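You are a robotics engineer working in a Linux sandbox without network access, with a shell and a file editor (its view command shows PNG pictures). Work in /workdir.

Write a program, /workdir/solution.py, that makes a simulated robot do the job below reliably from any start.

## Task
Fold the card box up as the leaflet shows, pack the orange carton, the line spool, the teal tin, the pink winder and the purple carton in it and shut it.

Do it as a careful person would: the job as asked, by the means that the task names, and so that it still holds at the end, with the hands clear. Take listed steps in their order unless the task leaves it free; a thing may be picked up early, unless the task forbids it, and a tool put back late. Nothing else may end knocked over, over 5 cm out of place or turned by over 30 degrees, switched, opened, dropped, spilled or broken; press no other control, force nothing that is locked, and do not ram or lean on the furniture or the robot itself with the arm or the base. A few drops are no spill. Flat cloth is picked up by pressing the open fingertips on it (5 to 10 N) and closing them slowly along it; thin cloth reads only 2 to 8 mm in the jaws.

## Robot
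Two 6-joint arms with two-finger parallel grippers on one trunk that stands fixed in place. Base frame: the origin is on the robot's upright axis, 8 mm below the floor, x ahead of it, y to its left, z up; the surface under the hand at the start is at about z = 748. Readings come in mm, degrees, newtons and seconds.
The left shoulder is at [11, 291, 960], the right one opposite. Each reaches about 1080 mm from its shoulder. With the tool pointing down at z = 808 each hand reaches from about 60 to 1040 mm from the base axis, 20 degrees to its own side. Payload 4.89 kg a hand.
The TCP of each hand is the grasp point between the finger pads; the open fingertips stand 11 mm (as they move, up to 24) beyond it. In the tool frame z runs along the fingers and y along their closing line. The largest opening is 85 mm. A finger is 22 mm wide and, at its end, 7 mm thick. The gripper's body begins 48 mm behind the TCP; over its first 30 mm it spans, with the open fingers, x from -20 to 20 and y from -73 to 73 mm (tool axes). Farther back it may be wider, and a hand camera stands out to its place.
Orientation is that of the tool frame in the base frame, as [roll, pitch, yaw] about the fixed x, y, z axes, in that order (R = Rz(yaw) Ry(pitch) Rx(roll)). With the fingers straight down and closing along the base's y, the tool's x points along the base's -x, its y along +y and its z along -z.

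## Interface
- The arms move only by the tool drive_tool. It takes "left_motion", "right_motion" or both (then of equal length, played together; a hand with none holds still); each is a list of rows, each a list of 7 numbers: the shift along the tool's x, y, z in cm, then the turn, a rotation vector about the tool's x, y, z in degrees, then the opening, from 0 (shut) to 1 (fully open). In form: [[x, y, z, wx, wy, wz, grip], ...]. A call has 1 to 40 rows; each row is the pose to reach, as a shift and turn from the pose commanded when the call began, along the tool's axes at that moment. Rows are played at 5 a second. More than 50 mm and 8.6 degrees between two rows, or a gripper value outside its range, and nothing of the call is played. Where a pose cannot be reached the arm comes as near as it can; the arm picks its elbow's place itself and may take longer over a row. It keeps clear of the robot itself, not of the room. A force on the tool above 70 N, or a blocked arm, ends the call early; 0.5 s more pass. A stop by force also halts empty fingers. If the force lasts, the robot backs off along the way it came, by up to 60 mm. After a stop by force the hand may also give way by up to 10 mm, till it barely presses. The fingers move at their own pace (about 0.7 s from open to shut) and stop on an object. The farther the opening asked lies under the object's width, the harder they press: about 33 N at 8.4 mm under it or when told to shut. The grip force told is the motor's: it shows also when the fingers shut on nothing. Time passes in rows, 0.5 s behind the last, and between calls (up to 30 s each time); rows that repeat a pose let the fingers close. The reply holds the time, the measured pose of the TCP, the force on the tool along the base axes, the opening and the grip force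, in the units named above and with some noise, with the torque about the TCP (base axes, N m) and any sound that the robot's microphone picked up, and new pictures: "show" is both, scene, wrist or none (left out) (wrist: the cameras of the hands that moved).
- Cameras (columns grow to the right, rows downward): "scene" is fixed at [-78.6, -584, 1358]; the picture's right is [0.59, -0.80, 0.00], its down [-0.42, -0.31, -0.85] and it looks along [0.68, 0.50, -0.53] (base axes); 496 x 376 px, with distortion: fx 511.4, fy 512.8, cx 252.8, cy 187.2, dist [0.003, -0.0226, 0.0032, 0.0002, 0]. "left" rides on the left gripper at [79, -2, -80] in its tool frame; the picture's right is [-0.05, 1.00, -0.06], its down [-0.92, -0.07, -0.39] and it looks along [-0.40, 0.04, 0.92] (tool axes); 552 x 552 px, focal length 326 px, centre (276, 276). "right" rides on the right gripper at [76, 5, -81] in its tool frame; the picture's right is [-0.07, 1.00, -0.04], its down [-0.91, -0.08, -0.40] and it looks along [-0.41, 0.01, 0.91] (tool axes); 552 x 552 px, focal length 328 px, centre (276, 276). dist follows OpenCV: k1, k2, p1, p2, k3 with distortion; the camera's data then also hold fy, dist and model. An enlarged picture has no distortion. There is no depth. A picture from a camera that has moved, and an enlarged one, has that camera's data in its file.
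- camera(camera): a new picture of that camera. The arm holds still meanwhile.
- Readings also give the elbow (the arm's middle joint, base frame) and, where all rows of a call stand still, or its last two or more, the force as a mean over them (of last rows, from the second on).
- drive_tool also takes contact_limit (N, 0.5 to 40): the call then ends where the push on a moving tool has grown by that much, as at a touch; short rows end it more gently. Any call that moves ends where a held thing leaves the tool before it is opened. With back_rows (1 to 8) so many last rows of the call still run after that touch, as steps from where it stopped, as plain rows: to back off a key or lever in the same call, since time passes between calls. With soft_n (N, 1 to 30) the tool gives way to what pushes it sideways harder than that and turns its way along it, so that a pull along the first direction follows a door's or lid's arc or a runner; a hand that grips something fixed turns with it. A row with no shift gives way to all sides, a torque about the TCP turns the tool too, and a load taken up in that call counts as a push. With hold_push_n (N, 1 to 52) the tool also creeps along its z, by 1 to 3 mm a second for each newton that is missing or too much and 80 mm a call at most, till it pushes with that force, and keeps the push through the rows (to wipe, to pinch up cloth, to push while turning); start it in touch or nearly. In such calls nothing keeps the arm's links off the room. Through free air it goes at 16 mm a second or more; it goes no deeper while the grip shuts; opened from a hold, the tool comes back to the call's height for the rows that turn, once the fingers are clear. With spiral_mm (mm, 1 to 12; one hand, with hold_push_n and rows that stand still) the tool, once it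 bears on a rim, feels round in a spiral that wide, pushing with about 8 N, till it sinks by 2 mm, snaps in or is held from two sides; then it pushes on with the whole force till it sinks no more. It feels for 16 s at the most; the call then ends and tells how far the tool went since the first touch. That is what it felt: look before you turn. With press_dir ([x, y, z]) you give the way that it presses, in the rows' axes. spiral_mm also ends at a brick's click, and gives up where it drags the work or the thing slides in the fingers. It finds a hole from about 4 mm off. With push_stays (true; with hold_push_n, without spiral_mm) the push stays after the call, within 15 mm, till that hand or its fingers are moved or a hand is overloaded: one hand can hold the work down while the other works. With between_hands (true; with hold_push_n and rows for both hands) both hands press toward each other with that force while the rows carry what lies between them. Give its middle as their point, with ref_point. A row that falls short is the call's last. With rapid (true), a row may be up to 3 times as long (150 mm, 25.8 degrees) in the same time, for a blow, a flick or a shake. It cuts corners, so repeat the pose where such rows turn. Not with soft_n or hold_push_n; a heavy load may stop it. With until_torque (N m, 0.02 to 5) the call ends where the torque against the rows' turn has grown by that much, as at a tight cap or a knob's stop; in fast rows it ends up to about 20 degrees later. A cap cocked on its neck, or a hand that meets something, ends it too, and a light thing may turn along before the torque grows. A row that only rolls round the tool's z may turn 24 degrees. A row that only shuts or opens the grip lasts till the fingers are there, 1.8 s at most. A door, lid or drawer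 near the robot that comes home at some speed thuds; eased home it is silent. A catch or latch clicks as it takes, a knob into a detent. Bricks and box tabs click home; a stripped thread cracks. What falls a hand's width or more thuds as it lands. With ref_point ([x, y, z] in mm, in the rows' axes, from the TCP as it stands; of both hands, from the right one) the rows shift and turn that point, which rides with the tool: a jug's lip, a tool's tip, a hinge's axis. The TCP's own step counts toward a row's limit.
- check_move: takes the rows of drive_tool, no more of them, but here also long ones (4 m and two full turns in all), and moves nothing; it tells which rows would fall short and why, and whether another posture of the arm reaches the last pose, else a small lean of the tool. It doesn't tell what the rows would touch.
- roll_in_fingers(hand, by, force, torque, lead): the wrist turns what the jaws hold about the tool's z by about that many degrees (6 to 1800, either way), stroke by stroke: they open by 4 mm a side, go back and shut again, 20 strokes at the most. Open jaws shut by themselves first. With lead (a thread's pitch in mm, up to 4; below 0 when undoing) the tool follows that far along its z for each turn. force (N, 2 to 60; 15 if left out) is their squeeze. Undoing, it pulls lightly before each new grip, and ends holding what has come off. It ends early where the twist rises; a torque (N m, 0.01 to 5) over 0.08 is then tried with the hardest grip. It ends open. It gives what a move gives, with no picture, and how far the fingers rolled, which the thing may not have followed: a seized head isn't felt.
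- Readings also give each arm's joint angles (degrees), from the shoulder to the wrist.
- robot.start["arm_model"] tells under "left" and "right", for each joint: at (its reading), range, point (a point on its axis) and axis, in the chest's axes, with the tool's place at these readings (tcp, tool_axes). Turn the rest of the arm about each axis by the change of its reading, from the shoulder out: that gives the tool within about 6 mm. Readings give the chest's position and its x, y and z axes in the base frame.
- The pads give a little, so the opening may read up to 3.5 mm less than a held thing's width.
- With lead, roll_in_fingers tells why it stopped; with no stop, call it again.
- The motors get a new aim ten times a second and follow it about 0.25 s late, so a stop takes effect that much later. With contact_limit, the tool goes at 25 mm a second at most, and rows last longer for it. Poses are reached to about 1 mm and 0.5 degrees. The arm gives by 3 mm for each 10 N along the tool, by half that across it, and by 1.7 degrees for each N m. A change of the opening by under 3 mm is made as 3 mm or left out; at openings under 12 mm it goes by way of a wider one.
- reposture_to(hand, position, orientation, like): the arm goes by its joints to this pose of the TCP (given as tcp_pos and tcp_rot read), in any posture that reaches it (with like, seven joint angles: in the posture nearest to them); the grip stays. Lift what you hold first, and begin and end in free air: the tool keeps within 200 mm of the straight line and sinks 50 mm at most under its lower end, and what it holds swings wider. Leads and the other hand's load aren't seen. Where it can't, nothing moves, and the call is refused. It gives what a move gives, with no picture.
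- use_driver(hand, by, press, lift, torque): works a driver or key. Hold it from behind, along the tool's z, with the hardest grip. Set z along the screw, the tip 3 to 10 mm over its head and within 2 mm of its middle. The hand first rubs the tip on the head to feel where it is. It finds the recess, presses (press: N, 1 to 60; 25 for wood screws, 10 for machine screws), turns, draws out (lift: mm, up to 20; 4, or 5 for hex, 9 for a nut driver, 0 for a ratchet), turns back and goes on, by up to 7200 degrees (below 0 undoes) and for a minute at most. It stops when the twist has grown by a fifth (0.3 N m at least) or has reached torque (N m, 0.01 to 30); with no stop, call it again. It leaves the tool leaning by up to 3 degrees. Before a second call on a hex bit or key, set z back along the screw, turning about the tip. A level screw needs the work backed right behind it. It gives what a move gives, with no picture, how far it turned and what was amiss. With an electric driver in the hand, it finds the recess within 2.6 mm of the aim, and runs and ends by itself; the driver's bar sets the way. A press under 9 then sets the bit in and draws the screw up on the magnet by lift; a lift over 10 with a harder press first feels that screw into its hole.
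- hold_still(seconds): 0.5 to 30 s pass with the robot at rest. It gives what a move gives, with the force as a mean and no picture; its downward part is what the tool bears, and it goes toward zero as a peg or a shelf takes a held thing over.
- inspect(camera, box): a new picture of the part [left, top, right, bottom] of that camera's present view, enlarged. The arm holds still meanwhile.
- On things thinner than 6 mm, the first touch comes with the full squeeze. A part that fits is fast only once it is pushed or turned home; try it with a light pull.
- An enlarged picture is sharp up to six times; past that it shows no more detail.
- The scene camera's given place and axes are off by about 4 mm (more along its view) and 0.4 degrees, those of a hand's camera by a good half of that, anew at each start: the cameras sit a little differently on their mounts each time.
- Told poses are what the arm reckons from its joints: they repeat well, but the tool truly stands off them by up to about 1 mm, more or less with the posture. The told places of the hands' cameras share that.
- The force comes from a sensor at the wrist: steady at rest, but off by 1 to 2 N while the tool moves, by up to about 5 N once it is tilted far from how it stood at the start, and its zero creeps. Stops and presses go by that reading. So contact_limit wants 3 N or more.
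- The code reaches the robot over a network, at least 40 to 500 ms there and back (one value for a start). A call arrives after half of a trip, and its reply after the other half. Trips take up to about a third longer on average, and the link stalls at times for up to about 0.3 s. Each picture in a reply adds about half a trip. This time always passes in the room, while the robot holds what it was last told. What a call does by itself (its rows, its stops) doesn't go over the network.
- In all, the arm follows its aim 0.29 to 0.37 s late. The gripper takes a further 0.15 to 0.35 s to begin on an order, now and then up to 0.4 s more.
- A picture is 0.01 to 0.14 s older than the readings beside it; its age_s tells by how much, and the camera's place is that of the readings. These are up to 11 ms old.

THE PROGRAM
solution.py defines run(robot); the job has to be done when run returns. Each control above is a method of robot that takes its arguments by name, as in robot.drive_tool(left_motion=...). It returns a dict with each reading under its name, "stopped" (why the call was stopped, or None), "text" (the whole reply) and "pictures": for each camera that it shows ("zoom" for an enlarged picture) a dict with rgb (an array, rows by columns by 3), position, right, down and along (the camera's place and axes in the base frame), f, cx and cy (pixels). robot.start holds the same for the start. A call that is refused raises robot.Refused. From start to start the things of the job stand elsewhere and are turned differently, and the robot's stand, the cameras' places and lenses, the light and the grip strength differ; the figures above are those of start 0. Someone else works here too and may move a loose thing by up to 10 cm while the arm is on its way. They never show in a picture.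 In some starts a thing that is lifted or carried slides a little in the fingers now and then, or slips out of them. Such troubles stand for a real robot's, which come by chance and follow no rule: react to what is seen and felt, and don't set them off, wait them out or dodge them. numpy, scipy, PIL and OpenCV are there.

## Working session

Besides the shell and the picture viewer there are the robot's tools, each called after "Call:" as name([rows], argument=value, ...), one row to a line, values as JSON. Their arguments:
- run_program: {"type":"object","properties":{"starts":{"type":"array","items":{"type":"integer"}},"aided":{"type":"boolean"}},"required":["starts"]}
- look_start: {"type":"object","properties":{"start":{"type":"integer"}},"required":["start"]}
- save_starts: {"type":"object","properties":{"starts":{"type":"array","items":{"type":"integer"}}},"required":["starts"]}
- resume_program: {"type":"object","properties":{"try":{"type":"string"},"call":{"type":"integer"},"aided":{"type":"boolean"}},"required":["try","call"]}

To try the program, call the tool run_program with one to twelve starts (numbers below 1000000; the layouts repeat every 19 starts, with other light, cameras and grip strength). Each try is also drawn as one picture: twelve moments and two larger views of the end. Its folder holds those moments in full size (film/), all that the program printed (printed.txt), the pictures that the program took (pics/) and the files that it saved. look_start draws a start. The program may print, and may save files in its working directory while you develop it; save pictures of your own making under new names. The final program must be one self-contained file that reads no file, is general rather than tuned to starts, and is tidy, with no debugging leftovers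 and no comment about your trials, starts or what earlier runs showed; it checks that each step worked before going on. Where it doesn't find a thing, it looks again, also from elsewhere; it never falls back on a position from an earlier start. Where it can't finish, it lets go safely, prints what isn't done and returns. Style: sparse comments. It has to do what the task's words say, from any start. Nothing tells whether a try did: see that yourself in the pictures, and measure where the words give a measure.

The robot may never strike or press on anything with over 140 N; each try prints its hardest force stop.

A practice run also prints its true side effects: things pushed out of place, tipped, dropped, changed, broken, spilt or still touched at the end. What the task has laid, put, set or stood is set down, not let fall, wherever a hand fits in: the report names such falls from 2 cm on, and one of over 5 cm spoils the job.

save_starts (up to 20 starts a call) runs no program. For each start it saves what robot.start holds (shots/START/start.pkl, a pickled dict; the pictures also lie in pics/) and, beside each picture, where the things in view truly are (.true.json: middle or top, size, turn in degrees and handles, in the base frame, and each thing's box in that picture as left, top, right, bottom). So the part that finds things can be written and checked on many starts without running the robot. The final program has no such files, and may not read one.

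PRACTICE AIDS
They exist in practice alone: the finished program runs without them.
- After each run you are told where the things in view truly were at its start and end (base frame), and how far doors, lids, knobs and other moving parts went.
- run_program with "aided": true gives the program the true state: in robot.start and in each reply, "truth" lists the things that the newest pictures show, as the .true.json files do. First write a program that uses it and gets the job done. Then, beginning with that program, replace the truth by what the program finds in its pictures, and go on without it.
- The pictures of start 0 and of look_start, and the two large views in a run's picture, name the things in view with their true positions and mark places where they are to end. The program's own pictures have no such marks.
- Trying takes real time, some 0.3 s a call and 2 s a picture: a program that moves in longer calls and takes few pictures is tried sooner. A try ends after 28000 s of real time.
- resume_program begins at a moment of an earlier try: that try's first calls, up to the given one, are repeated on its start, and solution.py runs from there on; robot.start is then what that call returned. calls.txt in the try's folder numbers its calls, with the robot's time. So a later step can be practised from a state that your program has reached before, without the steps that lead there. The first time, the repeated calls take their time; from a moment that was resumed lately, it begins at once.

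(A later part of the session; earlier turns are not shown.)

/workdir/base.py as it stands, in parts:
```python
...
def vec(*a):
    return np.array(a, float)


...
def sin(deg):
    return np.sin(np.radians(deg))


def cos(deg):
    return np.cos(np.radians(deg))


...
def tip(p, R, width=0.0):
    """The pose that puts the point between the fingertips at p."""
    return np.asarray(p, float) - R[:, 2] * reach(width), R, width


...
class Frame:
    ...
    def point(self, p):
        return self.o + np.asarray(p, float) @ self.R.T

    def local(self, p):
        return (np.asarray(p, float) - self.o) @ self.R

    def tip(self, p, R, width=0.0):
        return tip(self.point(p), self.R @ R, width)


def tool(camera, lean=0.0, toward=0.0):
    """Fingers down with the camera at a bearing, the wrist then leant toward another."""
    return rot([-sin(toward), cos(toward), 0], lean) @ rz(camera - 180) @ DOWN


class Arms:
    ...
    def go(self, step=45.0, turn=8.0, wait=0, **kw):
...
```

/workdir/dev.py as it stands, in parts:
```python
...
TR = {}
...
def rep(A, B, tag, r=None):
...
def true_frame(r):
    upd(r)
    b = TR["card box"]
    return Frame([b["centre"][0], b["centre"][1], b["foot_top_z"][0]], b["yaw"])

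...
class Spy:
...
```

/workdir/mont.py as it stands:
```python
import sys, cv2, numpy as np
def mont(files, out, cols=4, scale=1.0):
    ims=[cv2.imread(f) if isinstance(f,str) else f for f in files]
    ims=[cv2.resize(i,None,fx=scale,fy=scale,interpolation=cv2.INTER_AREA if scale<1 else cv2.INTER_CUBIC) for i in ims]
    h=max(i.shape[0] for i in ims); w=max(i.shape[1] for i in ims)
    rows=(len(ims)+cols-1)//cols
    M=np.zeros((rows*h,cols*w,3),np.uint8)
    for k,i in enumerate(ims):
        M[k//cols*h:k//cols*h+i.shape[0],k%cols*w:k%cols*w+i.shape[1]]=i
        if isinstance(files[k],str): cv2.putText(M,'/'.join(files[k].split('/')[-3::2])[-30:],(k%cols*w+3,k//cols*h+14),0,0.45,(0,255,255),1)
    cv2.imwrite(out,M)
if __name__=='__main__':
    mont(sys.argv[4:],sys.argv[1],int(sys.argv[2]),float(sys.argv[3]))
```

View /workdir/v/a.png

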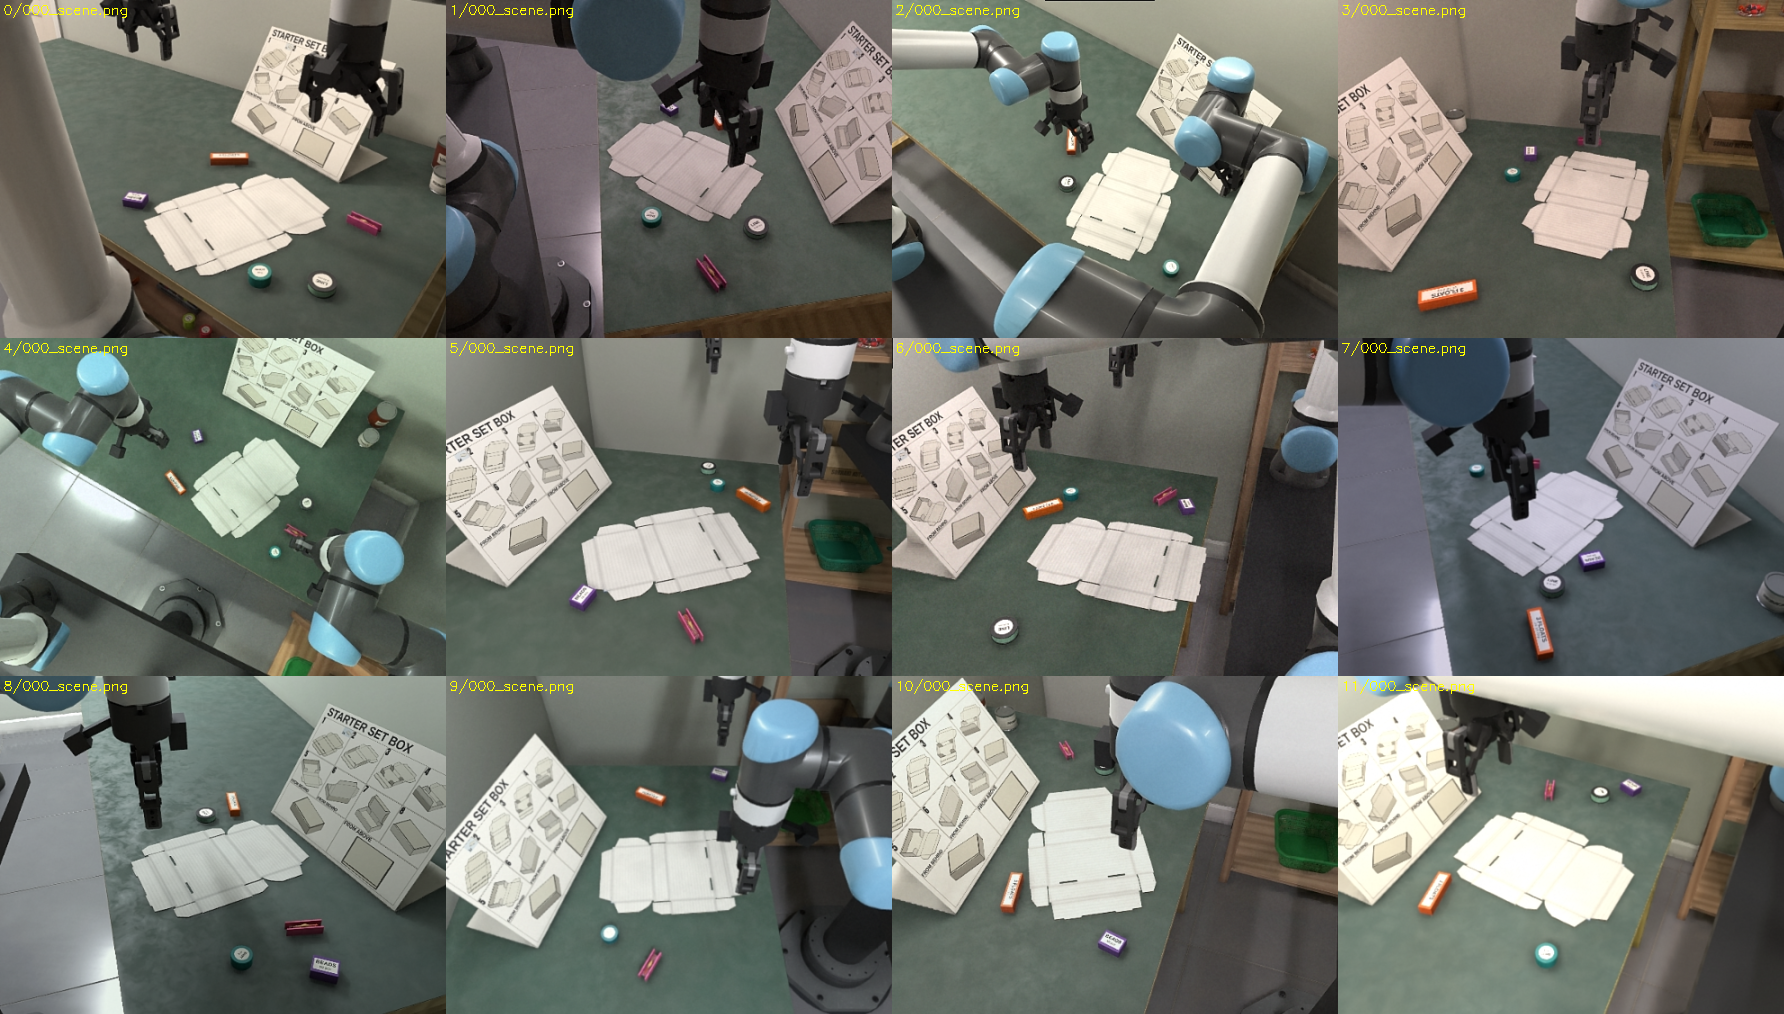

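View /workdir/v/b.png

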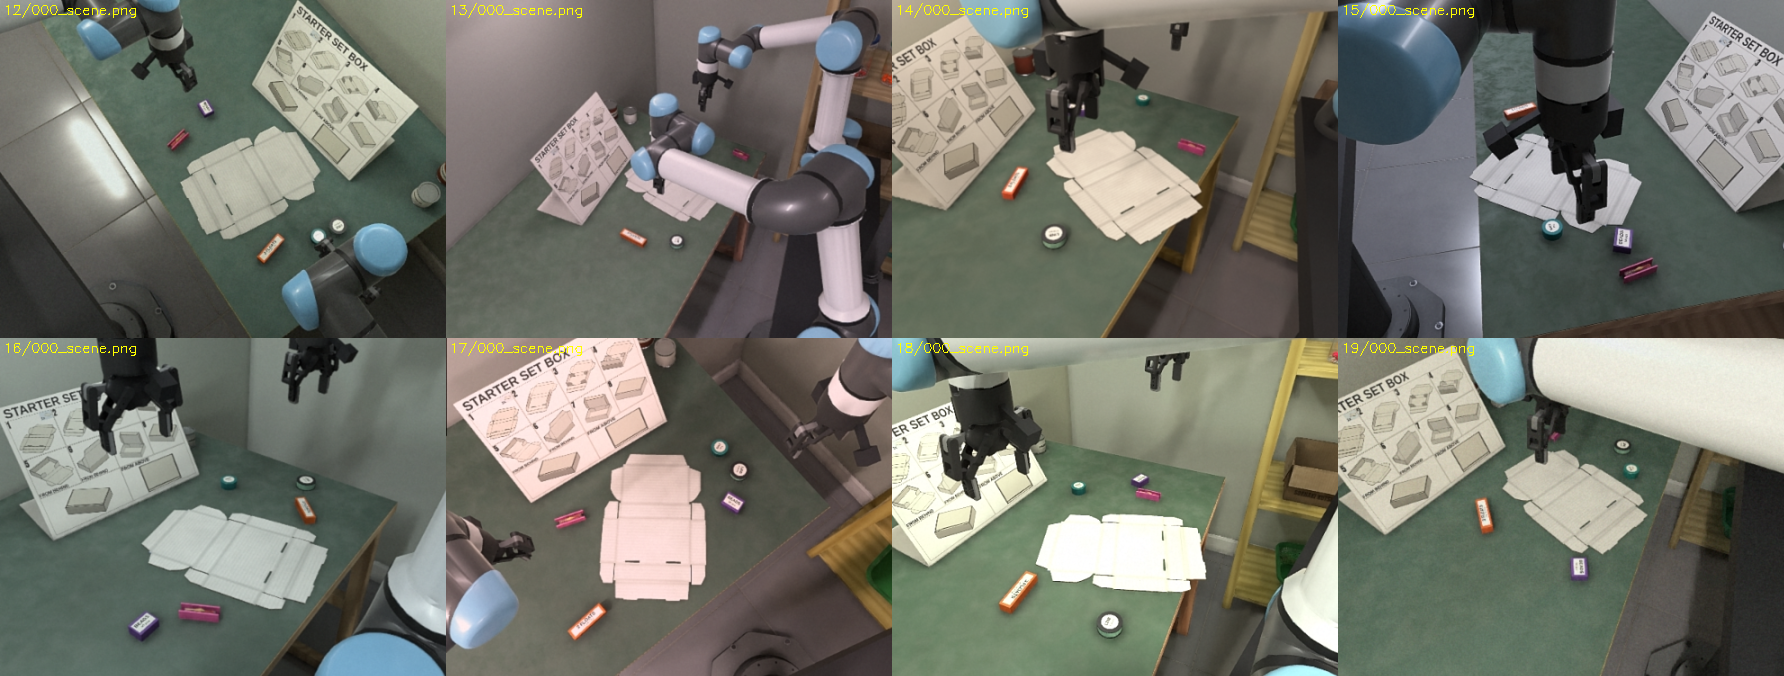

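```bash
cd /workdir && python3 mont.py v/a.png 6 0.55 $(for i in 0 1 6 7 11 13 16 17 18; do ls shots/$i/pics/*left.png shots/$i/pics/*right.png; done); python3 - <<'E'
import pickle,json,numpy as np
for i in range(20):
    d=pickle.load(open(f'shots/{i}/start.pkl','rb'))
    T={}
    for c in('scene','left','right'):
        for t in json.load(open(f'shots/{i}/pics/000_{c}.true.json'))['things']: T[t['name']]=t
    b=T['card box']
    print(i,np.round(d['left_tcp_pos']),np.round(d['right_tcp_pos']),b['centre'],b['yaw'],[k for k in T if not k.startswith('card box') and k not in('orange carton','line spool','teal tin','pink winder','purple carton')])
d=pickle.load(open(f'shots/0/start.pkl','rb'))
print(d['arm_model']); print(d.keys()); print({k:v for k,v in d['pictures']['scene'].items() if k!='rgb'})
E
```

```text
0 [ 553.   91. 1080.] [ 519. -348. 1057.] [528.0, -104.0, 749.0] -115.0 []
1 [ 556.   74. 1049.] [ 473. -433. 1075.] [563.0, -187.0, 741.0] 33.0 []
2 [519. 211. 978.] [ 584. -151. 1060.] [559.0, 77.0, 745.0] -70.0 []
3 [ 540.  151. 1055.] [ 544. -345.  981.] [577.0, -115.0, 742.0] -3.0 []
4 [ 639.  247. 1026.] [ 543. -268. 1049.] [663.0, -20.0, 748.0] -116.0 []
5 [ 547.  120. 1032.] [ 616. -407. 1036.] [687.0, -49.0, 732.0] -75.0 []
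6 [ 553.   93. 1031.] [ 523. -313. 1045.] [381.0, 2.0, 746.0] -87.0 []
7 [ 603.  342. 1019.] [ 659. -215. 1037.] [790.0, 29.0, 738.0] -63.0 []
8 [ 550.  274. 1017.] [ 535. -166. 1064.] [622.0, 53.0, 751.0] -74.0 []
9 [ 544.  288. 1034.] [ 591. -134. 1006.] [641.0, 112.0, 741.0] -79.0 []
10 [ 524.  198. 1072.] [ 612. -325. 1082.] [675.0, 30.0, 743.0] -151.0 []
11 [ 542.  146. 1073.] [ 599. -424. 1078.] [584.0, -9.0, 738.0] 88.0 []
12 [ 654.  221. 1038.] [ 616. -367. 1027.] [646.0, -14.0, 737.0] -104.0 []
13 [ 560.   26. 1019.] [ 569. -465.  970.] [579.0, -211.0, 734.0] -109.0 []
14 [ 553.   90. 1019.] [ 495. -380.  984.] [521.0, -92.0, 745.0] -125.0 []
15 [ 644.   61. 1004.] [ 525. -488. 1035.] [575.0, -139.0, 744.0] -135.0 []
16 [ 516.  386. 1078.] [ 558.  -44. 1032.] [488.0, 165.0, 744.0] -65.0 []
17 [ 573.  489. 1011.] [ 548. -117. 1068.] [567.0, 210.0, 749.0] -114.0 []
18 [ 541.  362. 1056.] [ 547. -123. 1080.] [464.0, 71.0, 749.0] -56.0 []
19 [ 559.   41. 1045.] [ 589. -448. 1055.] [528.0, -104.0, 749.0] -115.0 []
{'left': {'at': [20.66, 12.12, 0.0, 85.76, 97.9, 89.99, 20.71], 'range': [[-170.0, 170.0], [-95.0, 112.0], [0.0, 0.0], [2.0, 164.0], [-66.0, 273.0], [-170.0, 170.0], [-175.0, 175.0]], 'point': [[60.0, 420.0, 0.0], [11.3, 290.9, 0.0], [11.3, 290.9, 0.0], [141.0, 382.0, 415.5], [504.4, 244.9, 361.8], [459.5, 126.1, 361.8], [553.1, 90.8, 261.8]], 'axis': [[0.0, 0.0, -1.0], [0.3529, 0.9357, 0.0], [0.0, 0.0, 0.0], [0.3529, 0.9357, 0.0], [-0.3529, -0.9357, 0.0], [0.9357, -0.3529, 0.0003], [-0.0002, 0.0003, 1.0]], 'slides': [False, False, False, False, False, False, False], 'tcp': [553.1, 90.7, 119.8], 'tool_axes': [[-1.0, -0.0008, -0.0002], [-0.0008, 1.0, -0.0003], [0.0002, -0.0003, -1.0]]}, 'right': {'at': [-7.91, -5.15, 0.0, 107.49, 102.2, 89.94, -7.81], 'range':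 [[-170.0, 170.0], [-95.0, 112.0], [0.0, 0.0], [2.0, 164.0], [-66.0, 273.0], [-170.0, 170.0], [-175.0, 175.0]], 'point': [[60.0, -420.0, 0.0], [79.0, -283.3, 0.0], [79.0, -283.3, 0.0], [23.2, -407.8, 423.3], [402.5, -460.5, 339.5], [420.0, -334.8, 339.5], [518.8, -348.4, 239.3]], 'axis': [[0.0, 0.0, 1.0], [0.1377, 0.9905, 0.0], [0.0, 0.0, 0.0], [0.1377, 0.9905, 0.0], [-0.1377, -0.9905, 0.0], [-0.9905, 0.1377, 0.0025], [-0.0023, 0.0015, -1.0]], 'slides': [False, False, False, False, False, False, False], 'tcp': [518.5, -348.2, 97.2], 'tool_axes': [[-1.0, 0.0019, 0.0023], [0.0019, 1.0, 0.0015], [-0.0023, 0.0015, -1.0]]}}
dict_keys(['stopped', 'text', 'time', 'left_tcp_pos', 'left_tcp_rot', 'left_contact_force', 'left_ft_torque', 'left_gripper_width', 'left_finger_force', 'left_joint angles', 'left_elbow', 'right_tcp_pos', 'right_tcp_rot', 'right_contact_force', 'right_ft_torque', 'right_gripper_width', 'right_finger_force', 'right_joint angles', 'right_elbow', 'chest position', 'chest axes', 'pictures', 'arm_model'])
{'position': array([ -78.6, -584. , 1358. ]), 'right': array([ 0.5939, -0.8045,  0.    ]), 'down': array([-0.4248, -0.3136, -0.8493]), 'along': array([ 0.6833,  0.5044, -0.528 ]), 'f': 511.4, 'cx': 252.8, 'cy': 187.2, 'fy': 512.8, 'dist': array([ 0.003 , -0.0226,  0.0032,  0.0002,  0.    ]), 'model': 'radial', 'age_s': 0.019}
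```

View /workdir/v/a.png

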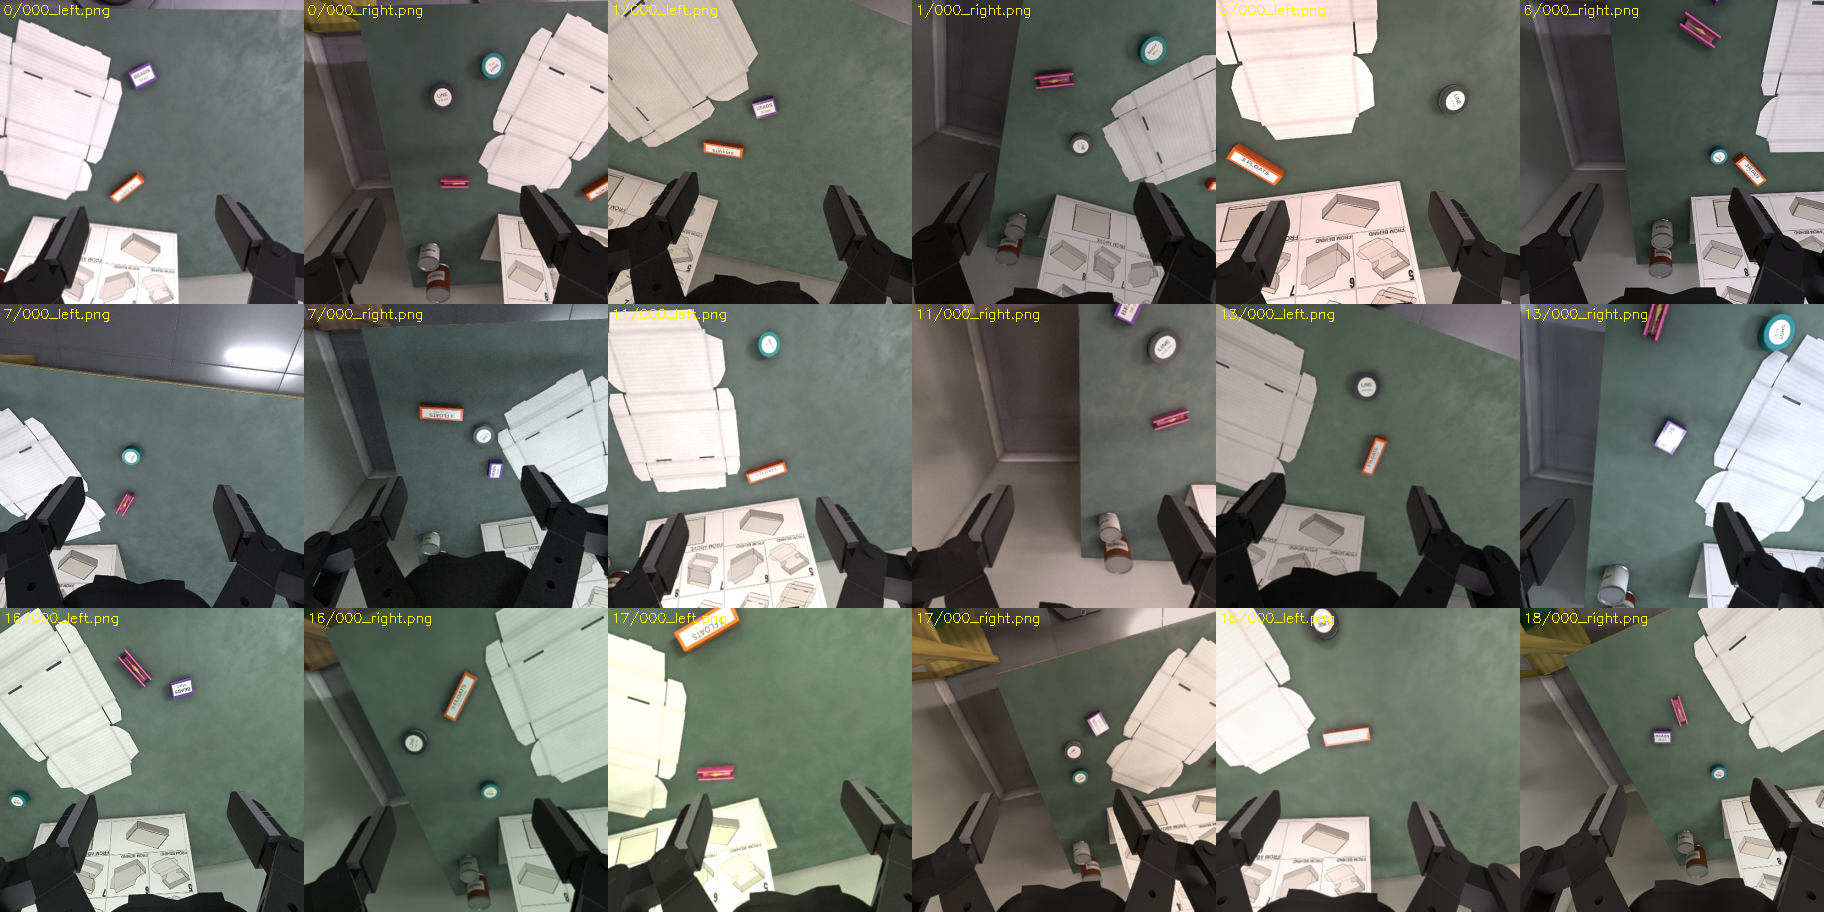

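Call:
save_starts(starts=[20,21,22,23,24,25,26,27,28,29,30,31,32,33,34,35,36,37,38,39])

```text
shots/20: start.pkl, pics/000_scene.true.json, pics/000_right.true.json, pics/000_left.true.json
shots/21: start.pkl, pics/000_scene.true.json, pics/000_right.true.json, pics/000_left.true.json
shots/22: start.pkl, pics/000_scene.true.json, pics/000_right.true.json, pics/000_left.true.json
shots/23: start.pkl, pics/000_scene.true.json, pics/000_right.true.json, pics/000_left.true.json
shots/24: start.pkl, pics/000_scene.true.json, pics/000_right.true.json, pics/000_left.true.json
shots/25: start.pkl, pics/000_scene.true.json, pics/000_right.true.json, pics/000_left.true.json
shots/26: start.pkl, pics/000_scene.true.json, pics/000_right.true.json, pics/000_left.true.json
shots/27: start.pkl, pics/000_scene.true.json, pics/000_right.true.json, pics/000_left.true.json
shots/28: start.pkl, pics/000_scene.true.json, pics/000_right.true.json, pics/000_left.true.json
shots/29: start.pkl, pics/000_scene.true.json, pics/000_right.true.json, pics/000_left.true.json
shots/30: start.pkl, pics/000_scene.true.json, pics/000_right.true.json, pics/000_left.true.json
shots/31: start.pkl, pics/000_scene.true.json, pics/000_right.true.json, pics/000_left.true.json
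shots/32: start.pkl, pics/000_scene.true.json, pics/000_right.true.json, pics/000_left.true.json
shots/33: start.pkl, pics/000_scene.true.json, pics/000_right.true.json, pics/000_left.true.json
shots/34: start.pkl, pics/000_scene.true.json, pics/000_right.true.json, pics/000_left.true.json
shots/35: start.pkl, pics/000_scene.true.json, pics/000_right.true.json, pics/000_left.true.json
shots/36: start.pkl, pics/000_scene.true.json, pics/000_right.true.json, pics/000_left.true.json
shots/37: start.pkl, pics/000_scene.true.json, pics/000_right.true.json, pics/000_left.true.json
shots/38: start.pkl, pics/000_scene.true.json, pics/000_right.true.json, pics/000_left.true.json
shots/39: start.pkl, pics/000_scene.true.json, pics/000_right.true.json, pics/000_left.true.json
```

Call:
save_starts(starts=[40,41,42,43,44,45,46,47,48,49,50,51,52,53,54,55,56,57,58,59])

```text
shots/40: start.pkl, pics/000_scene.true.json, pics/000_right.true.json, pics/000_left.true.json
shots/41: start.pkl, pics/000_scene.true.json, pics/000_right.true.json, pics/000_left.true.json
shots/42: start.pkl, pics/000_scene.true.json, pics/000_right.true.json, pics/000_left.true.json
shots/43: start.pkl, pics/000_scene.true.json, pics/000_right.true.json, pics/000_left.true.json
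shots/44: start.pkl, pics/000_scene.true.json, pics/000_right.true.json, pics/000_left.true.json
shots/45: start.pkl, pics/000_scene.true.json, pics/000_right.true.json, pics/000_left.true.json
shots/46: start.pkl, pics/000_scene.true.json, pics/000_right.true.json, pics/000_left.true.json
shots/47: start.pkl, pics/000_scene.true.json, pics/000_right.true.json, pics/000_left.true.json
shots/48: start.pkl, pics/000_scene.true.json, pics/000_right.true.json, pics/000_left.true.json
shots/49: start.pkl, pics/000_scene.true.json, pics/000_right.true.json, pics/000_left.true.json
shots/50: start.pkl, pics/000_scene.true.json, pics/000_right.true.json, pics/000_left.true.json
shots/51: start.pkl, pics/000_scene.true.json, pics/000_right.true.json, pics/000_left.true.json
shots/52: start.pkl, pics/000_scene.true.json, pics/000_right.true.json, pics/000_left.true.json
shots/53: start.pkl, pics/000_scene.true.json, pics/000_right.true.json, pics/000_left.true.json
shots/54: start.pkl, pics/000_scene.true.json, pics/000_right.true.json, pics/000_left.true.json
shots/55: start.pkl, pics/000_scene.true.json, pics/000_right.true.json, pics/000_left.true.json
shots/56: start.pkl, pics/000_scene.true.json, pics/000_right.true.json, pics/000_left.true.json
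shots/57: start.pkl, pics/000_scene.true.json, pics/000_right.true.json, pics/000_left.true.json
shots/58: start.pkl, pics/000_scene.true.json, pics/000_right.true.json, pics/000_left.true.json
shots/59: start.pkl, pics/000_scene.true.json, pics/000_right.true.json, pics/000_left.true.json
```

```bash
cd /workdir && cat > data.py <<'E'
import pickle,json,numpy as np
NAMES=('orange carton','line spool','teal tin','pink winder','purple carton')
def shot(i):
    d=pickle.load(open(f'/workdir/shots/{i}/start.pkl','rb'))
    T={}
    for c in('scene','left','right'):
        for t in json.load(open(f'/workdir/shots/{i}/pics/000_{c}.true.json'))['things']: T[t['name']]=t
    return d,T
E
python3 - <<'E'
from data import *
from base import *
S={n:[] for n in NAMES}; tl=set(); miss=0
for L in range(19):
    s=''
    for i in range(L,60,19):
        d,T=shot(i); b=T['card box']; B=Frame(b['centre'],b['yaw'])
        s+=' %s %d %s|'%(np.int32(b['centre']),b['yaw'],np.int32(T['card box inside']['size']) if 'card box inside' in T else '')
        for n in NAMES:
            if n not in T: miss+=1; continue
            t=T[n]; S[n].append(t['size']+[np.linalg.norm(B.local(t['centre'])[:2]-[0,46])]); tl.add((n,t['tilt']))
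        for c in('left','right'):
            p=d['pictures'][c]; tl.add((p.get('model'),p['rgb'].shape,p['cx'],round(p['f'],-1)))
    print(L,s)
for n in NAMES:
    a=np.array(S[n]); print(n,a.min(0),a.max(0).round(),a.mean(0).round(1),np.corrcoef(a[:,:3].T)[0].round(2),np.percentile(a[:,3],[25,50,75]).round())
print(tl,miss)
E
```

```text
0  [ 528 -104  749] -115 [156  81]| [ 528 -104  749] -115 [156  81]| [ 528 -104  749] -115 [156  81]| [ 528 -104  749] -115 [156  81]|
1  [ 563 -187  741] 33 [156  81]| [ 563 -187  741] 33 [156  81]| [ 563 -187  741] 33 [156  81]| [ 563 -187  741] 33 [156  81]|
2  [559  77 745] -70 [156  81]| [559  77 745] -70 [156  81]| [559  77 745] -70 [156  81]| [559  77 745] -70 [156  81]|
3  [ 577 -115  742] -3 [156  81]| [ 577 -115  742] -3 [156  81]| [ 577 -115  742] -3 [156  81]|
4  [663 -20 748] -116 [156  81]| [663 -20 748] -116 [156  81]| [663 -19 748] -116 [156  81]|
5  [687 -49 732] -75 [156  81]| [687 -49 732] -75 [156  81]| [687 -49 732] -75 [156  81]|
6  [381   2 746] -87 [156  81]| [381   2 746] -87 [156  81]| [381   2 746] -87 [156  81]|
7  [790  29 738] -63 [156  81]| [790  29 738] -63 [156  81]| [790  29 738] -63 [156  81]|
8  [622  53 751] -74 [156  81]| [622  53 751] -74 [156  81]| [622  53 751] -74 [156  81]|
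9  [641 112 741] -79 [156  81]| [641 112 741] -79 [156  81]| [641 112 741] -79 [156  81]|
10  [675  30 743] -151 [156  81]| [675  30 743] -151 [156  81]| [675  30 743] -151 [156  81]|
11  [584  -9 738] 88 [156  81]| [584  -9 738] 88 [156  81]| [584  -9 738] 88 [156  81]|
12  [646 -14 737] -104 [156  81]| [646 -14 737] -104 [156  81]| [646 -14 737] -104 [156  81]|
13  [ 579 -211  734] -109 [156  81]| [ 580 -210  734] -109 [156  81]| [ 580 -210  734] -109 [156  81]|
14  [521 -92 745] -125 [156  81]| [521 -92 745] -125 [156  81]| [521 -92 745] -125 [156  81]|
15  [ 575 -139  744] -135 [156  81]| [ 575 -139  744] -135 [156  81]| [ 575 -139  744] -135 [156  81]|
16  [488 165 744] -65 [156  81]| [488 165 744] -65 [156  81]| [488 165 744] -65 [156  81]|
17  [567 210 749] -114 [156  81]| [567 210 749] -114 [156  81]| [567 210 749] -114 [156  81]|
18  [464  71 749] -56 [156  81]| [464  71 749] -56 [156  81]| [464  71 749] -56 [156  81]|
orange carton [ 85.          24.          19.         198.18887695] [ 99.  28.  22. 399.] [ 92.7  26.2  20.2 261.3] [1.   0.97 0.35] [232. 257. 283.]
line spool [ 46.          46.          17.         180.12947278] [ 54.  54.  19. 361.] [ 50.3  50.3  17.8 259. ] [ 1.    1.   -0.43] [227. 263. 281.]
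teal tin [ 39.          39.          18.         162.74996053] [ 45.  45.  22. 344.] [ 41.6  41.6  20.4 246.5] [1.   1.   0.18] [212. 258. 271.]
pink winder [ 19.          65.          18.         196.52347118] [ 22.  75.  20. 355.] [ 19.9  69.4  18.9 263.5] [1.   0.95 0.95] [226. 260. 303.]
purple carton [ 43.          32.          19.         182.87468734] [ 50.  37.  21. 395.] [ 46.1  34.   19.8 269.4] [1.   0.97 0.07] [226. 256. 303.]
{(None, (552, 552, 3), 276.0, 310.0), (None, (552, 552, 3), 276.0, 320.0), ('purple carton', 0), (None, (552, 552, 3), 276.0, 300.0), (None, (552, 552, 3), 276.0, 380.0), (None, (552, 552, 3), 276.0, 370.0), ('teal tin', 0), (None, (552, 552, 3), 276.0, 360.0), (None, (552, 552, 3), 276.0, 350.0), (None, (552, 552, 3), 276.0, 340.0), (None, (552, 552, 3), 276.0, 330.0), ('line spool', 0), ('pink winder', 0), ('orange carton', 0)} 1
```

```bash
cd /workdir && python3 - <<'E'
from data import *
s=set()
for i in range(60):
    d,T=shot(i)
    s.add((tuple(d['arm_model']['left']['point'][0]),tuple(d['arm_model']['right']['point'][0]),tuple(np.round(d['chest position'])), round(d['left_joint angles'][5]/10),round(d['right_joint angles'][5]/10)))
print(s)
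E
cat > main.py <<'E'

def stretch(hand, pose):
    p, R, _ = pose
    s = 1 if hand == "left" else -1
    w = p - 242 * R[:, 2] - vec(60, 420 * s, 960)
    heading = np.degrees(np.arctan2(w[1], w[0]) + s * np.arcsin(min(1, 134 / np.hypot(*w[:2]))))
    n = vec(-sin(heading), cos(heading), 0)
    a = np.cross(R[:, 2], n)
    return np.linalg.norm(w + s * 134 * n - 100 * a / np.linalg.norm(a))

def near(hand, pose):
    p, R, w = pose
    while stretch(hand, (p, R, w)) > 790:
        p = p - 5 * X
    return p, R, w

def keep(store, tag, r):
    store.append((tag, {k: v for k, v in r.items()}))

def run(robot):
    robot = Spy(robot)
    A = Arms(robot)
    B = true_frame(robot.start)
    c = B.point([0, 46, 0])
    S = []
    sg = {"left": 1, "right": -1}
    for tag, dx, dy, z, b in (("survey", 0, 260, 400, 90), ("fore", -60, 120, 250, 180), ("aft", 40, 120, 250, 25)):
        keep(S, tag, A.go(**{h: near(h, tip(c + vec(dx, dy * s, z), tool(b * s), 85)) for h, s in sg.items()}, wait=1, show="wrist"))
    A.go(**{h: near(h, tip(c + vec(-50, 300 * s, 200), tool(120 * s), 85)) for h, s in sg.items()})
    for h, s in sg.items():
        R = tool(120 * s)
        A.go(**{h: [tip(B.o + 100 * Z, R), tip(B.o + 12 * Z, R)]})
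        keep(S, "touch " + h, A.go(**{h: tip(B.o - 10 * Z, R)}, step=2, contact_limit=5)); rep(A, B, "touch")
        A.go(**{h: tip(B.o + 100 * Z, R, 85)})
        for n in ('orange carton', 'line spool', 'teal tin', 'pink winder', 'purple carton'):
            t = TR.get(n)
            if t and (t["centre"][1] - c[1]) * s > 0:
                b = t["yaw"] + (90 if n == "pink winder" else 0)
                b = (b - 140 * s + 90) % 180 - 90 + 140 * s
                if n in ("line spool", "teal tin"): b = 140 * s
                keep(S, n, A.go(**{h: near(h, tip(vec(*t["centre"][:2], B.o[2] + 70), tool(b), 85))}, wait=1, show="wrist"))
        A.go(**{h: near(h, tip(c + vec(-50, 300 * s, 200), tool(120 * s), 85))})
    pickle.dump(S, open("data.pkl", "wb"))
E
./mk
```

```text
{((60.0, 420.0, 0.0), (60.0, -420.0, 0.0), (np.float64(0.0), np.float64(0.0), np.float64(960.0)), 9, 9)}
```

Call:
run_program(starts=[0,1,2,3,4,5,6,7,8,9,10,11], aided=true)

```text
start 0: the program ran to its end; ended at 42 s after 17 calls; force stops 0; side effects: none; picture: runs/034_start0/film.png
truly, at the start (base frame, mm): card box middle [528.0, -104.0, 749.0], turned -115.0 degrees; orange carton middle [741.0, 33.0, 758.0], turned -52.0 degrees; card box inside top [529.0, -104.0, 751.0], turned -115.0 degrees; line spool middle [491.0, -358.0, 756.0], turned 98.0 degrees; teal tin middle [441.0, -260.0, 758.0], turned -56.0 degrees; pink winder middle [697.0, -350.0, 757.0], turned 174.0 degrees; purple carton middle [472.0, 95.0, 757.0], turned 112.0 degrees; card box right back ear middle [552.0, -236.0, 749.0], turned to 0.0 degrees (shut 90.0, open 0.0); card box right lid wing middle [626.0, -259.0, 749.0], turned to 0.0 degrees (shut 90.0, open 0.0); card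 box left front ear middle [501.0, 30.0, 749.0], turned to 0.0 degrees (shut 90.0, open 0.0); card box right side middle [482.0, -204.0, 749.0], turned to 0.0 degrees (shut 90.0, open 0.0); card box left side middle [574.0, -3.0, 749.0], turned to 0.0 degrees (shut 90.0, open 0.0); card box left back ear middle [644.0, -35.0, 749.0], turned to 0.0 degrees (shut 90.0, open 0.0); card box right front ear middle [410.0, -171.0, 749.0], turned to 0.0 degrees (shut 90.0, open 0.0); card box front wall middle [456.0, -71.0, 749.0], turned to -0.0 degrees (shut 90.0, open 0.0); card box wall top middle [436.0, -62.0, 749.0], turned to -0.0 degrees (shut 90.0, open 0.0)
truly, at the end (base frame, mm): card box middle [528.0, -104.0, 749.0], turned -115.0 degrees; orange carton middle [741.0, 33.0, 758.0], turned -52.0 degrees; card box inside top [529.0, -104.0, 751.0], turned -115.0 degrees; line spool middle [491.0, -358.0, 756.0], turned 98.0 degrees; teal tin middle [441.0, -260.0, 758.0], turned -56.0 degrees; pink winder middle [697.0, -350.0, 757.0], turned 174.0 degrees; purple carton middle [472.0, 95.0, 757.0], turned 112.0 degrees; card box left front ear middle [501.0, 30.0, 749.0], turned to -0.0 degrees (shut 90.0, open 0.0); card box left side middle [574.0, -3.0, 749.0], turned to 0.0 degrees (shut 90.0, open 0.0); card box right back ear middle [552.0, -236.0, 749.0], turned to 0.0 degrees (shut 90.0, open 0.0); card box right lid wing middle [626.0, -259.0, 749.0], turned to 0.0 degrees (shut 90.0, open 0.0); card box right side middle [482.0, -204.0, 749.0], turned to 0.0 degrees (shut 90.0, open 0.0); card box left back ear middle [644.0, -35.0, 749.0], turned to 0.0 degrees (shut 90.0, open 0.0); card box inner wall middle [416.0, -53.0, 749.0], turned to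 0.0 degrees (shut 90.0, open 0.0); card box wall top middle [436.0, -62.0, 749.0], turned to 0.0 degrees (shut 90.0, open 0.0); card box front wall middle [456.0, -71.0, 749.0], turned to -0.0 degrees (shut 90.0, open 0.0)
truly, parts that move: card box right back ear turns from 90 (shut) to 0 (open) degrees: 0 at the start, 0 to 0 on the way, 0 at the end; card box right lid wing turns from 90 (shut) to 0 (open) degrees: 0 at the start, 0 to 0 on the way, 0 at the end; card box left front ear turns from 90 (shut) to 0 (open) degrees: 0 at the start, 0 to 0 on the way, -0 at the end; card box right side turns from 90 (shut) to 0 (open) degrees: 0 at the start, 0 to 0 on the way, 0 at the end; card box left side turns from 90 (shut) to 0 (open) degrees: 0 at the start, 0 to 0 on the way, 0 at the end; card box left back ear turns from 90 (shut) to 0 (open) degrees: 0 at the start, 0 to 0 on the way, 0 at the end; card box right front ear turns from 90 (shut) to 0 (open) degrees: 0 at the start, 0 to 0 on the way, -0 at the end; card box front wall turns from 90 (shut) to 0 (open) degrees: -0 at the start, -0 to -0 on the way, -0 at the end

start 1: the program ran to its end; ended at 52 s after 17 calls; force stops 0; side effects: none; picture: runs/034_start1/film.png
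truly, at the start (base frame, mm): card box middle [563.0, -187.0, 741.0], turned 33.0 degrees; orange carton middle [700.0, -18.0, 750.0], turned -94.0 degrees; card box inside top [562.0, -185.0, 743.0], turned 33.0 degrees; line spool middle [608.0, -395.0, 749.0], turned 8.0 degrees; teal tin middle [408.0, -288.0, 751.0], turned 144.0 degrees; pink winder middle [470.0, -460.0, 750.0], turned -171.0 degrees; purple carton middle [590.0, 71.0, 750.0], turned 111.0 degrees; card box right lid wing middle [563.0, -3.0, 741.0], turned to 0.0 degrees (shut 90.0, open 0.0); card box lid flap middle [442.0, -3.0, 741.0], turned to 0.0 degrees (shut 90.0, open 0.0); card box right back ear middle [613.0, -61.0, 741.0], turned to 0.0 degrees (shut 90.0, open 0.0); card box lid middle [480.0, -60.0, 741.0], turned to -0.0 degrees (shut 90.0, open 0.0); card box left front ear middle [514.0, -314.0, 741.0], turned to 0.0 degrees (shut 90.0, open 0.0); card box back wall middle [520.0, -121.0, 741.0], turned to -0.0 degrees (shut 90.0, open 0.0); card box right side middle [656.0, -126.0, 741.0], turned to 0.0 degrees (shut 90.0, open 0.0); card box left side middle [471.0, -248.0, 741.0], turned to 0.0 degrees (shut 90.0, open 0.0); card box left lid wing middle [394.0, -114.0, 741.0], turned to 0.0 degrees (shut 90.0, open 0.0)
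truly, at the end (base frame, mm): card box middle [563.0, -187.0, 742.0], turned 33.0 degrees; orange carton middle [700.0, -18.0, 750.0], turned -94.0 degrees; card box inside top [562.0, -185.0, 743.0], turned 33.0 degrees; line spool middle [608.0, -395.0, 749.0], turned 8.0 degrees; teal tin middle [408.0, -288.0, 751.0], turned 144.0 degrees; pink winder middle [470.0, -460.0, 750.0], turned -171.0 degrees; purple carton middle [590.0, 71.0, 750.0], turned 111.0 degrees; card box left front ear middle [514.0, -314.0, 741.0], turned to -0.0 degrees (shut 90.0, open 0.0); card box lid flap middle [442.0, -3.0, 741.0], turned to -0.0 degrees (shut 90.0, open 0.0); card box right lid wing middle [563.0, -3.0, 742.0], turned to 0.0 degrees (shut 90.0, open 0.0); card box left side middle [471.0, -248.0, 742.0], turned to 0.0 degrees (shut 90.0, open 0.0); card box lid middle [480.0, -60.0, 742.0], turned to -0.0 degrees (shut 90.0, open 0.0); card box inner wall middle [630.0, -289.0, 741.0], turned to 0.0 degrees (shut 90.0, open 0.0); card box wall top middle [618.0, -271.0, 741.0], turned to 0.0 degrees (shut 90.0, open 0.0); card box front wall middle [606.0, -252.0, 741.0], turned to -0.0 degrees (shut 90.0, open 0.0); card box right back ear middle [613.0, -61.0, 742.0], turned to 0.0 degrees (shut 90.0, open 0.0)
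truly, parts that move: card box right lid wing turns from 90 (shut) to 0 (open) degrees: 0 at the start, 0 to 0 on the way, 0 at the end; card box lid flap turns from 90 (shut) to 0 (open) degrees: 0 at the start, 0 to 0 on the way, -0 at the end; card box right back ear turns from 90 (shut) to 0 (open) degrees: 0 at the start, 0 to 0 on the way, 0 at the end; card box lid turns from 90 (shut) to 0 (open) degrees: -0 at the start, -0 to -0 on the way, -0 at the end; card box left front ear turns from 90 (shut) to 0 (open) degrees: 0 at the start, 0 to 0 on the way, -0 at the end; card box back wall turns from 90 (shut) to 0 (open) degrees: -0 at the start, -0 to -0 on the way, 0 at the end; card box right side turns from 90 (shut) to 0 (open) degrees: 0 at the start, 0 to 0 on the way, 0 at the end; card box left side turns from 90 (shut) to 0 (open) degrees: 0 at the start, 0 to 0 on the way, 0 at the end

start 2: the program ran to its end; ended at 45 s after 17 calls; force stops 0; side effects: none; picture: runs/034_start2/film.png
truly, at the start (base frame, mm): card box middle [559.0, 77.0, 745.0], turned -70.0 degrees; orange carton middle [646.0, 365.0, 754.0], turned -136.0 degrees; card box inside top [560.0, 77.0, 747.0], turned -70.0 degrees; line spool middle [520.0, 253.0, 753.0], turned -148.0 degrees; teal tin middle [509.0, -148.0, 755.0], turned -113.0 degrees; pink winder middle [464.0, -233.0, 753.0], turned 131.0 degrees; purple carton middle [622.0, -258.0, 754.0], turned 36.0 degrees; card box left side middle [521.0, 181.0, 745.0], turned to 0.0 degrees (shut 90.0, open 0.0); card box left back ear middle [594.0, 207.0, 745.0], turned to 0.0 degrees (shut 90.0, open 0.0); card box left front ear middle [447.0, 154.0, 745.0], turned to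 0.0 degrees (shut 90.0, open 0.0); card box left lid wing middle [669.0, 223.0, 745.0], turned to 0.0 degrees (shut 90.0, open 0.0); card box back wall middle [632.0, 103.0, 745.0], turned to -0.0 degrees (shut 90.0, open 0.0); card box front wall middle [485.0, 50.0, 745.0], turned to -0.0 degrees (shut 90.0, open 0.0); card box wall top middle [464.0, 42.0, 745.0], turned to -0.0 degrees (shut 90.0, open 0.0); card box inner wall middle [443.0, 35.0, 745.0], turned to 0.0 degrees (shut 90.0, open 0.0); card box lid middle [701.0, 128.0, 745.0], turned to -0.0 degrees (shut 90.0, open 0.0)
truly, at the end (base frame, mm): card box middle [559.0, 77.0, 745.0], turned -70.0 degrees; orange carton middle [646.0, 365.0, 754.0], turned -136.0 degrees; card box inside top [560.0, 77.0, 747.0], turned -70.0 degrees; line spool middle [520.0, 253.0, 753.0], turned -148.0 degrees; teal tin middle [509.0, -148.0, 755.0], turned -113.0 degrees; pink winder middle [464.0, -233.0, 753.0], turned 131.0 degrees; purple carton middle [622.0, -258.0, 754.0], turned 36.0 degrees; card box right front ear middle [521.0, -54.0, 745.0], turned to -0.0 degrees (shut 90.0, open 0.0); card box right side middle [596.0, -28.0, 745.0], turned to 0.0 degrees (shut 90.0, open 0.0); card box left back ear middle [594.0, 207.0, 745.0], turned to 0.0 degrees (shut 90.0, open 0.0); card box left lid wing middle [669.0, 223.0, 745.0], turned to 0.0 degrees (shut 90.0, open 0.0); card box left side middle [521.0, 181.0, 745.0], turned to 0.0 degrees (shut 90.0, open 0.0); card box right back ear middle [669.0, -1.0, 745.0], turned to 0.0 degrees (shut 90.0, open 0.0); card box left front ear middle [447.0, 154.0, 745.0], turned to -0.0 degrees (shut 90.0, open 0.0); card box wall top middle [464.0,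 43.0, 745.0], turned to -0.0 degrees (shut 90.0, open 0.0); card box inner wall middle [443.0, 35.0, 745.0], turned to -0.0 degrees (shut 90.0, open 0.0)
truly, parts that move: card box left side turns from 90 (shut) to 0 (open) degrees: 0 at the start, 0 to 0 on the way, 0 at the end; card box left back ear turns from 90 (shut) to 0 (open) degrees: 0 at the start, 0 to 0 on the way, 0 at the end; card box left front ear turns from 90 (shut) to 0 (open) degrees: 0 at the start, 0 to 0 on the way, -0 at the end; card box left lid wing turns from 90 (shut) to 0 (open) degrees: 0 at the start, 0 to 0 on the way, 0 at the end; card box back wall turns from 90 (shut) to 0 (open) degrees: -0 at the start, -0 to -0 on the way, 0 at the end; card box front wall turns from 90 (shut) to 0 (open) degrees: -0 at the start, -0 to -0 on the way, 0 at the end; card box wall top turns from 90 (shut) to 0 (open) degrees: -0 at the start, -0 to -0 on the way, -0 at the end; card box inner wall turns from 90 (shut) to 0 (open) degrees: 0 at the start, 0 to 0 on the way, -0 at the end

start 3: the program ran to its end; ended at 47 s after 17 calls; force stops 0; side effects: none; picture: runs/034_start3/film.png
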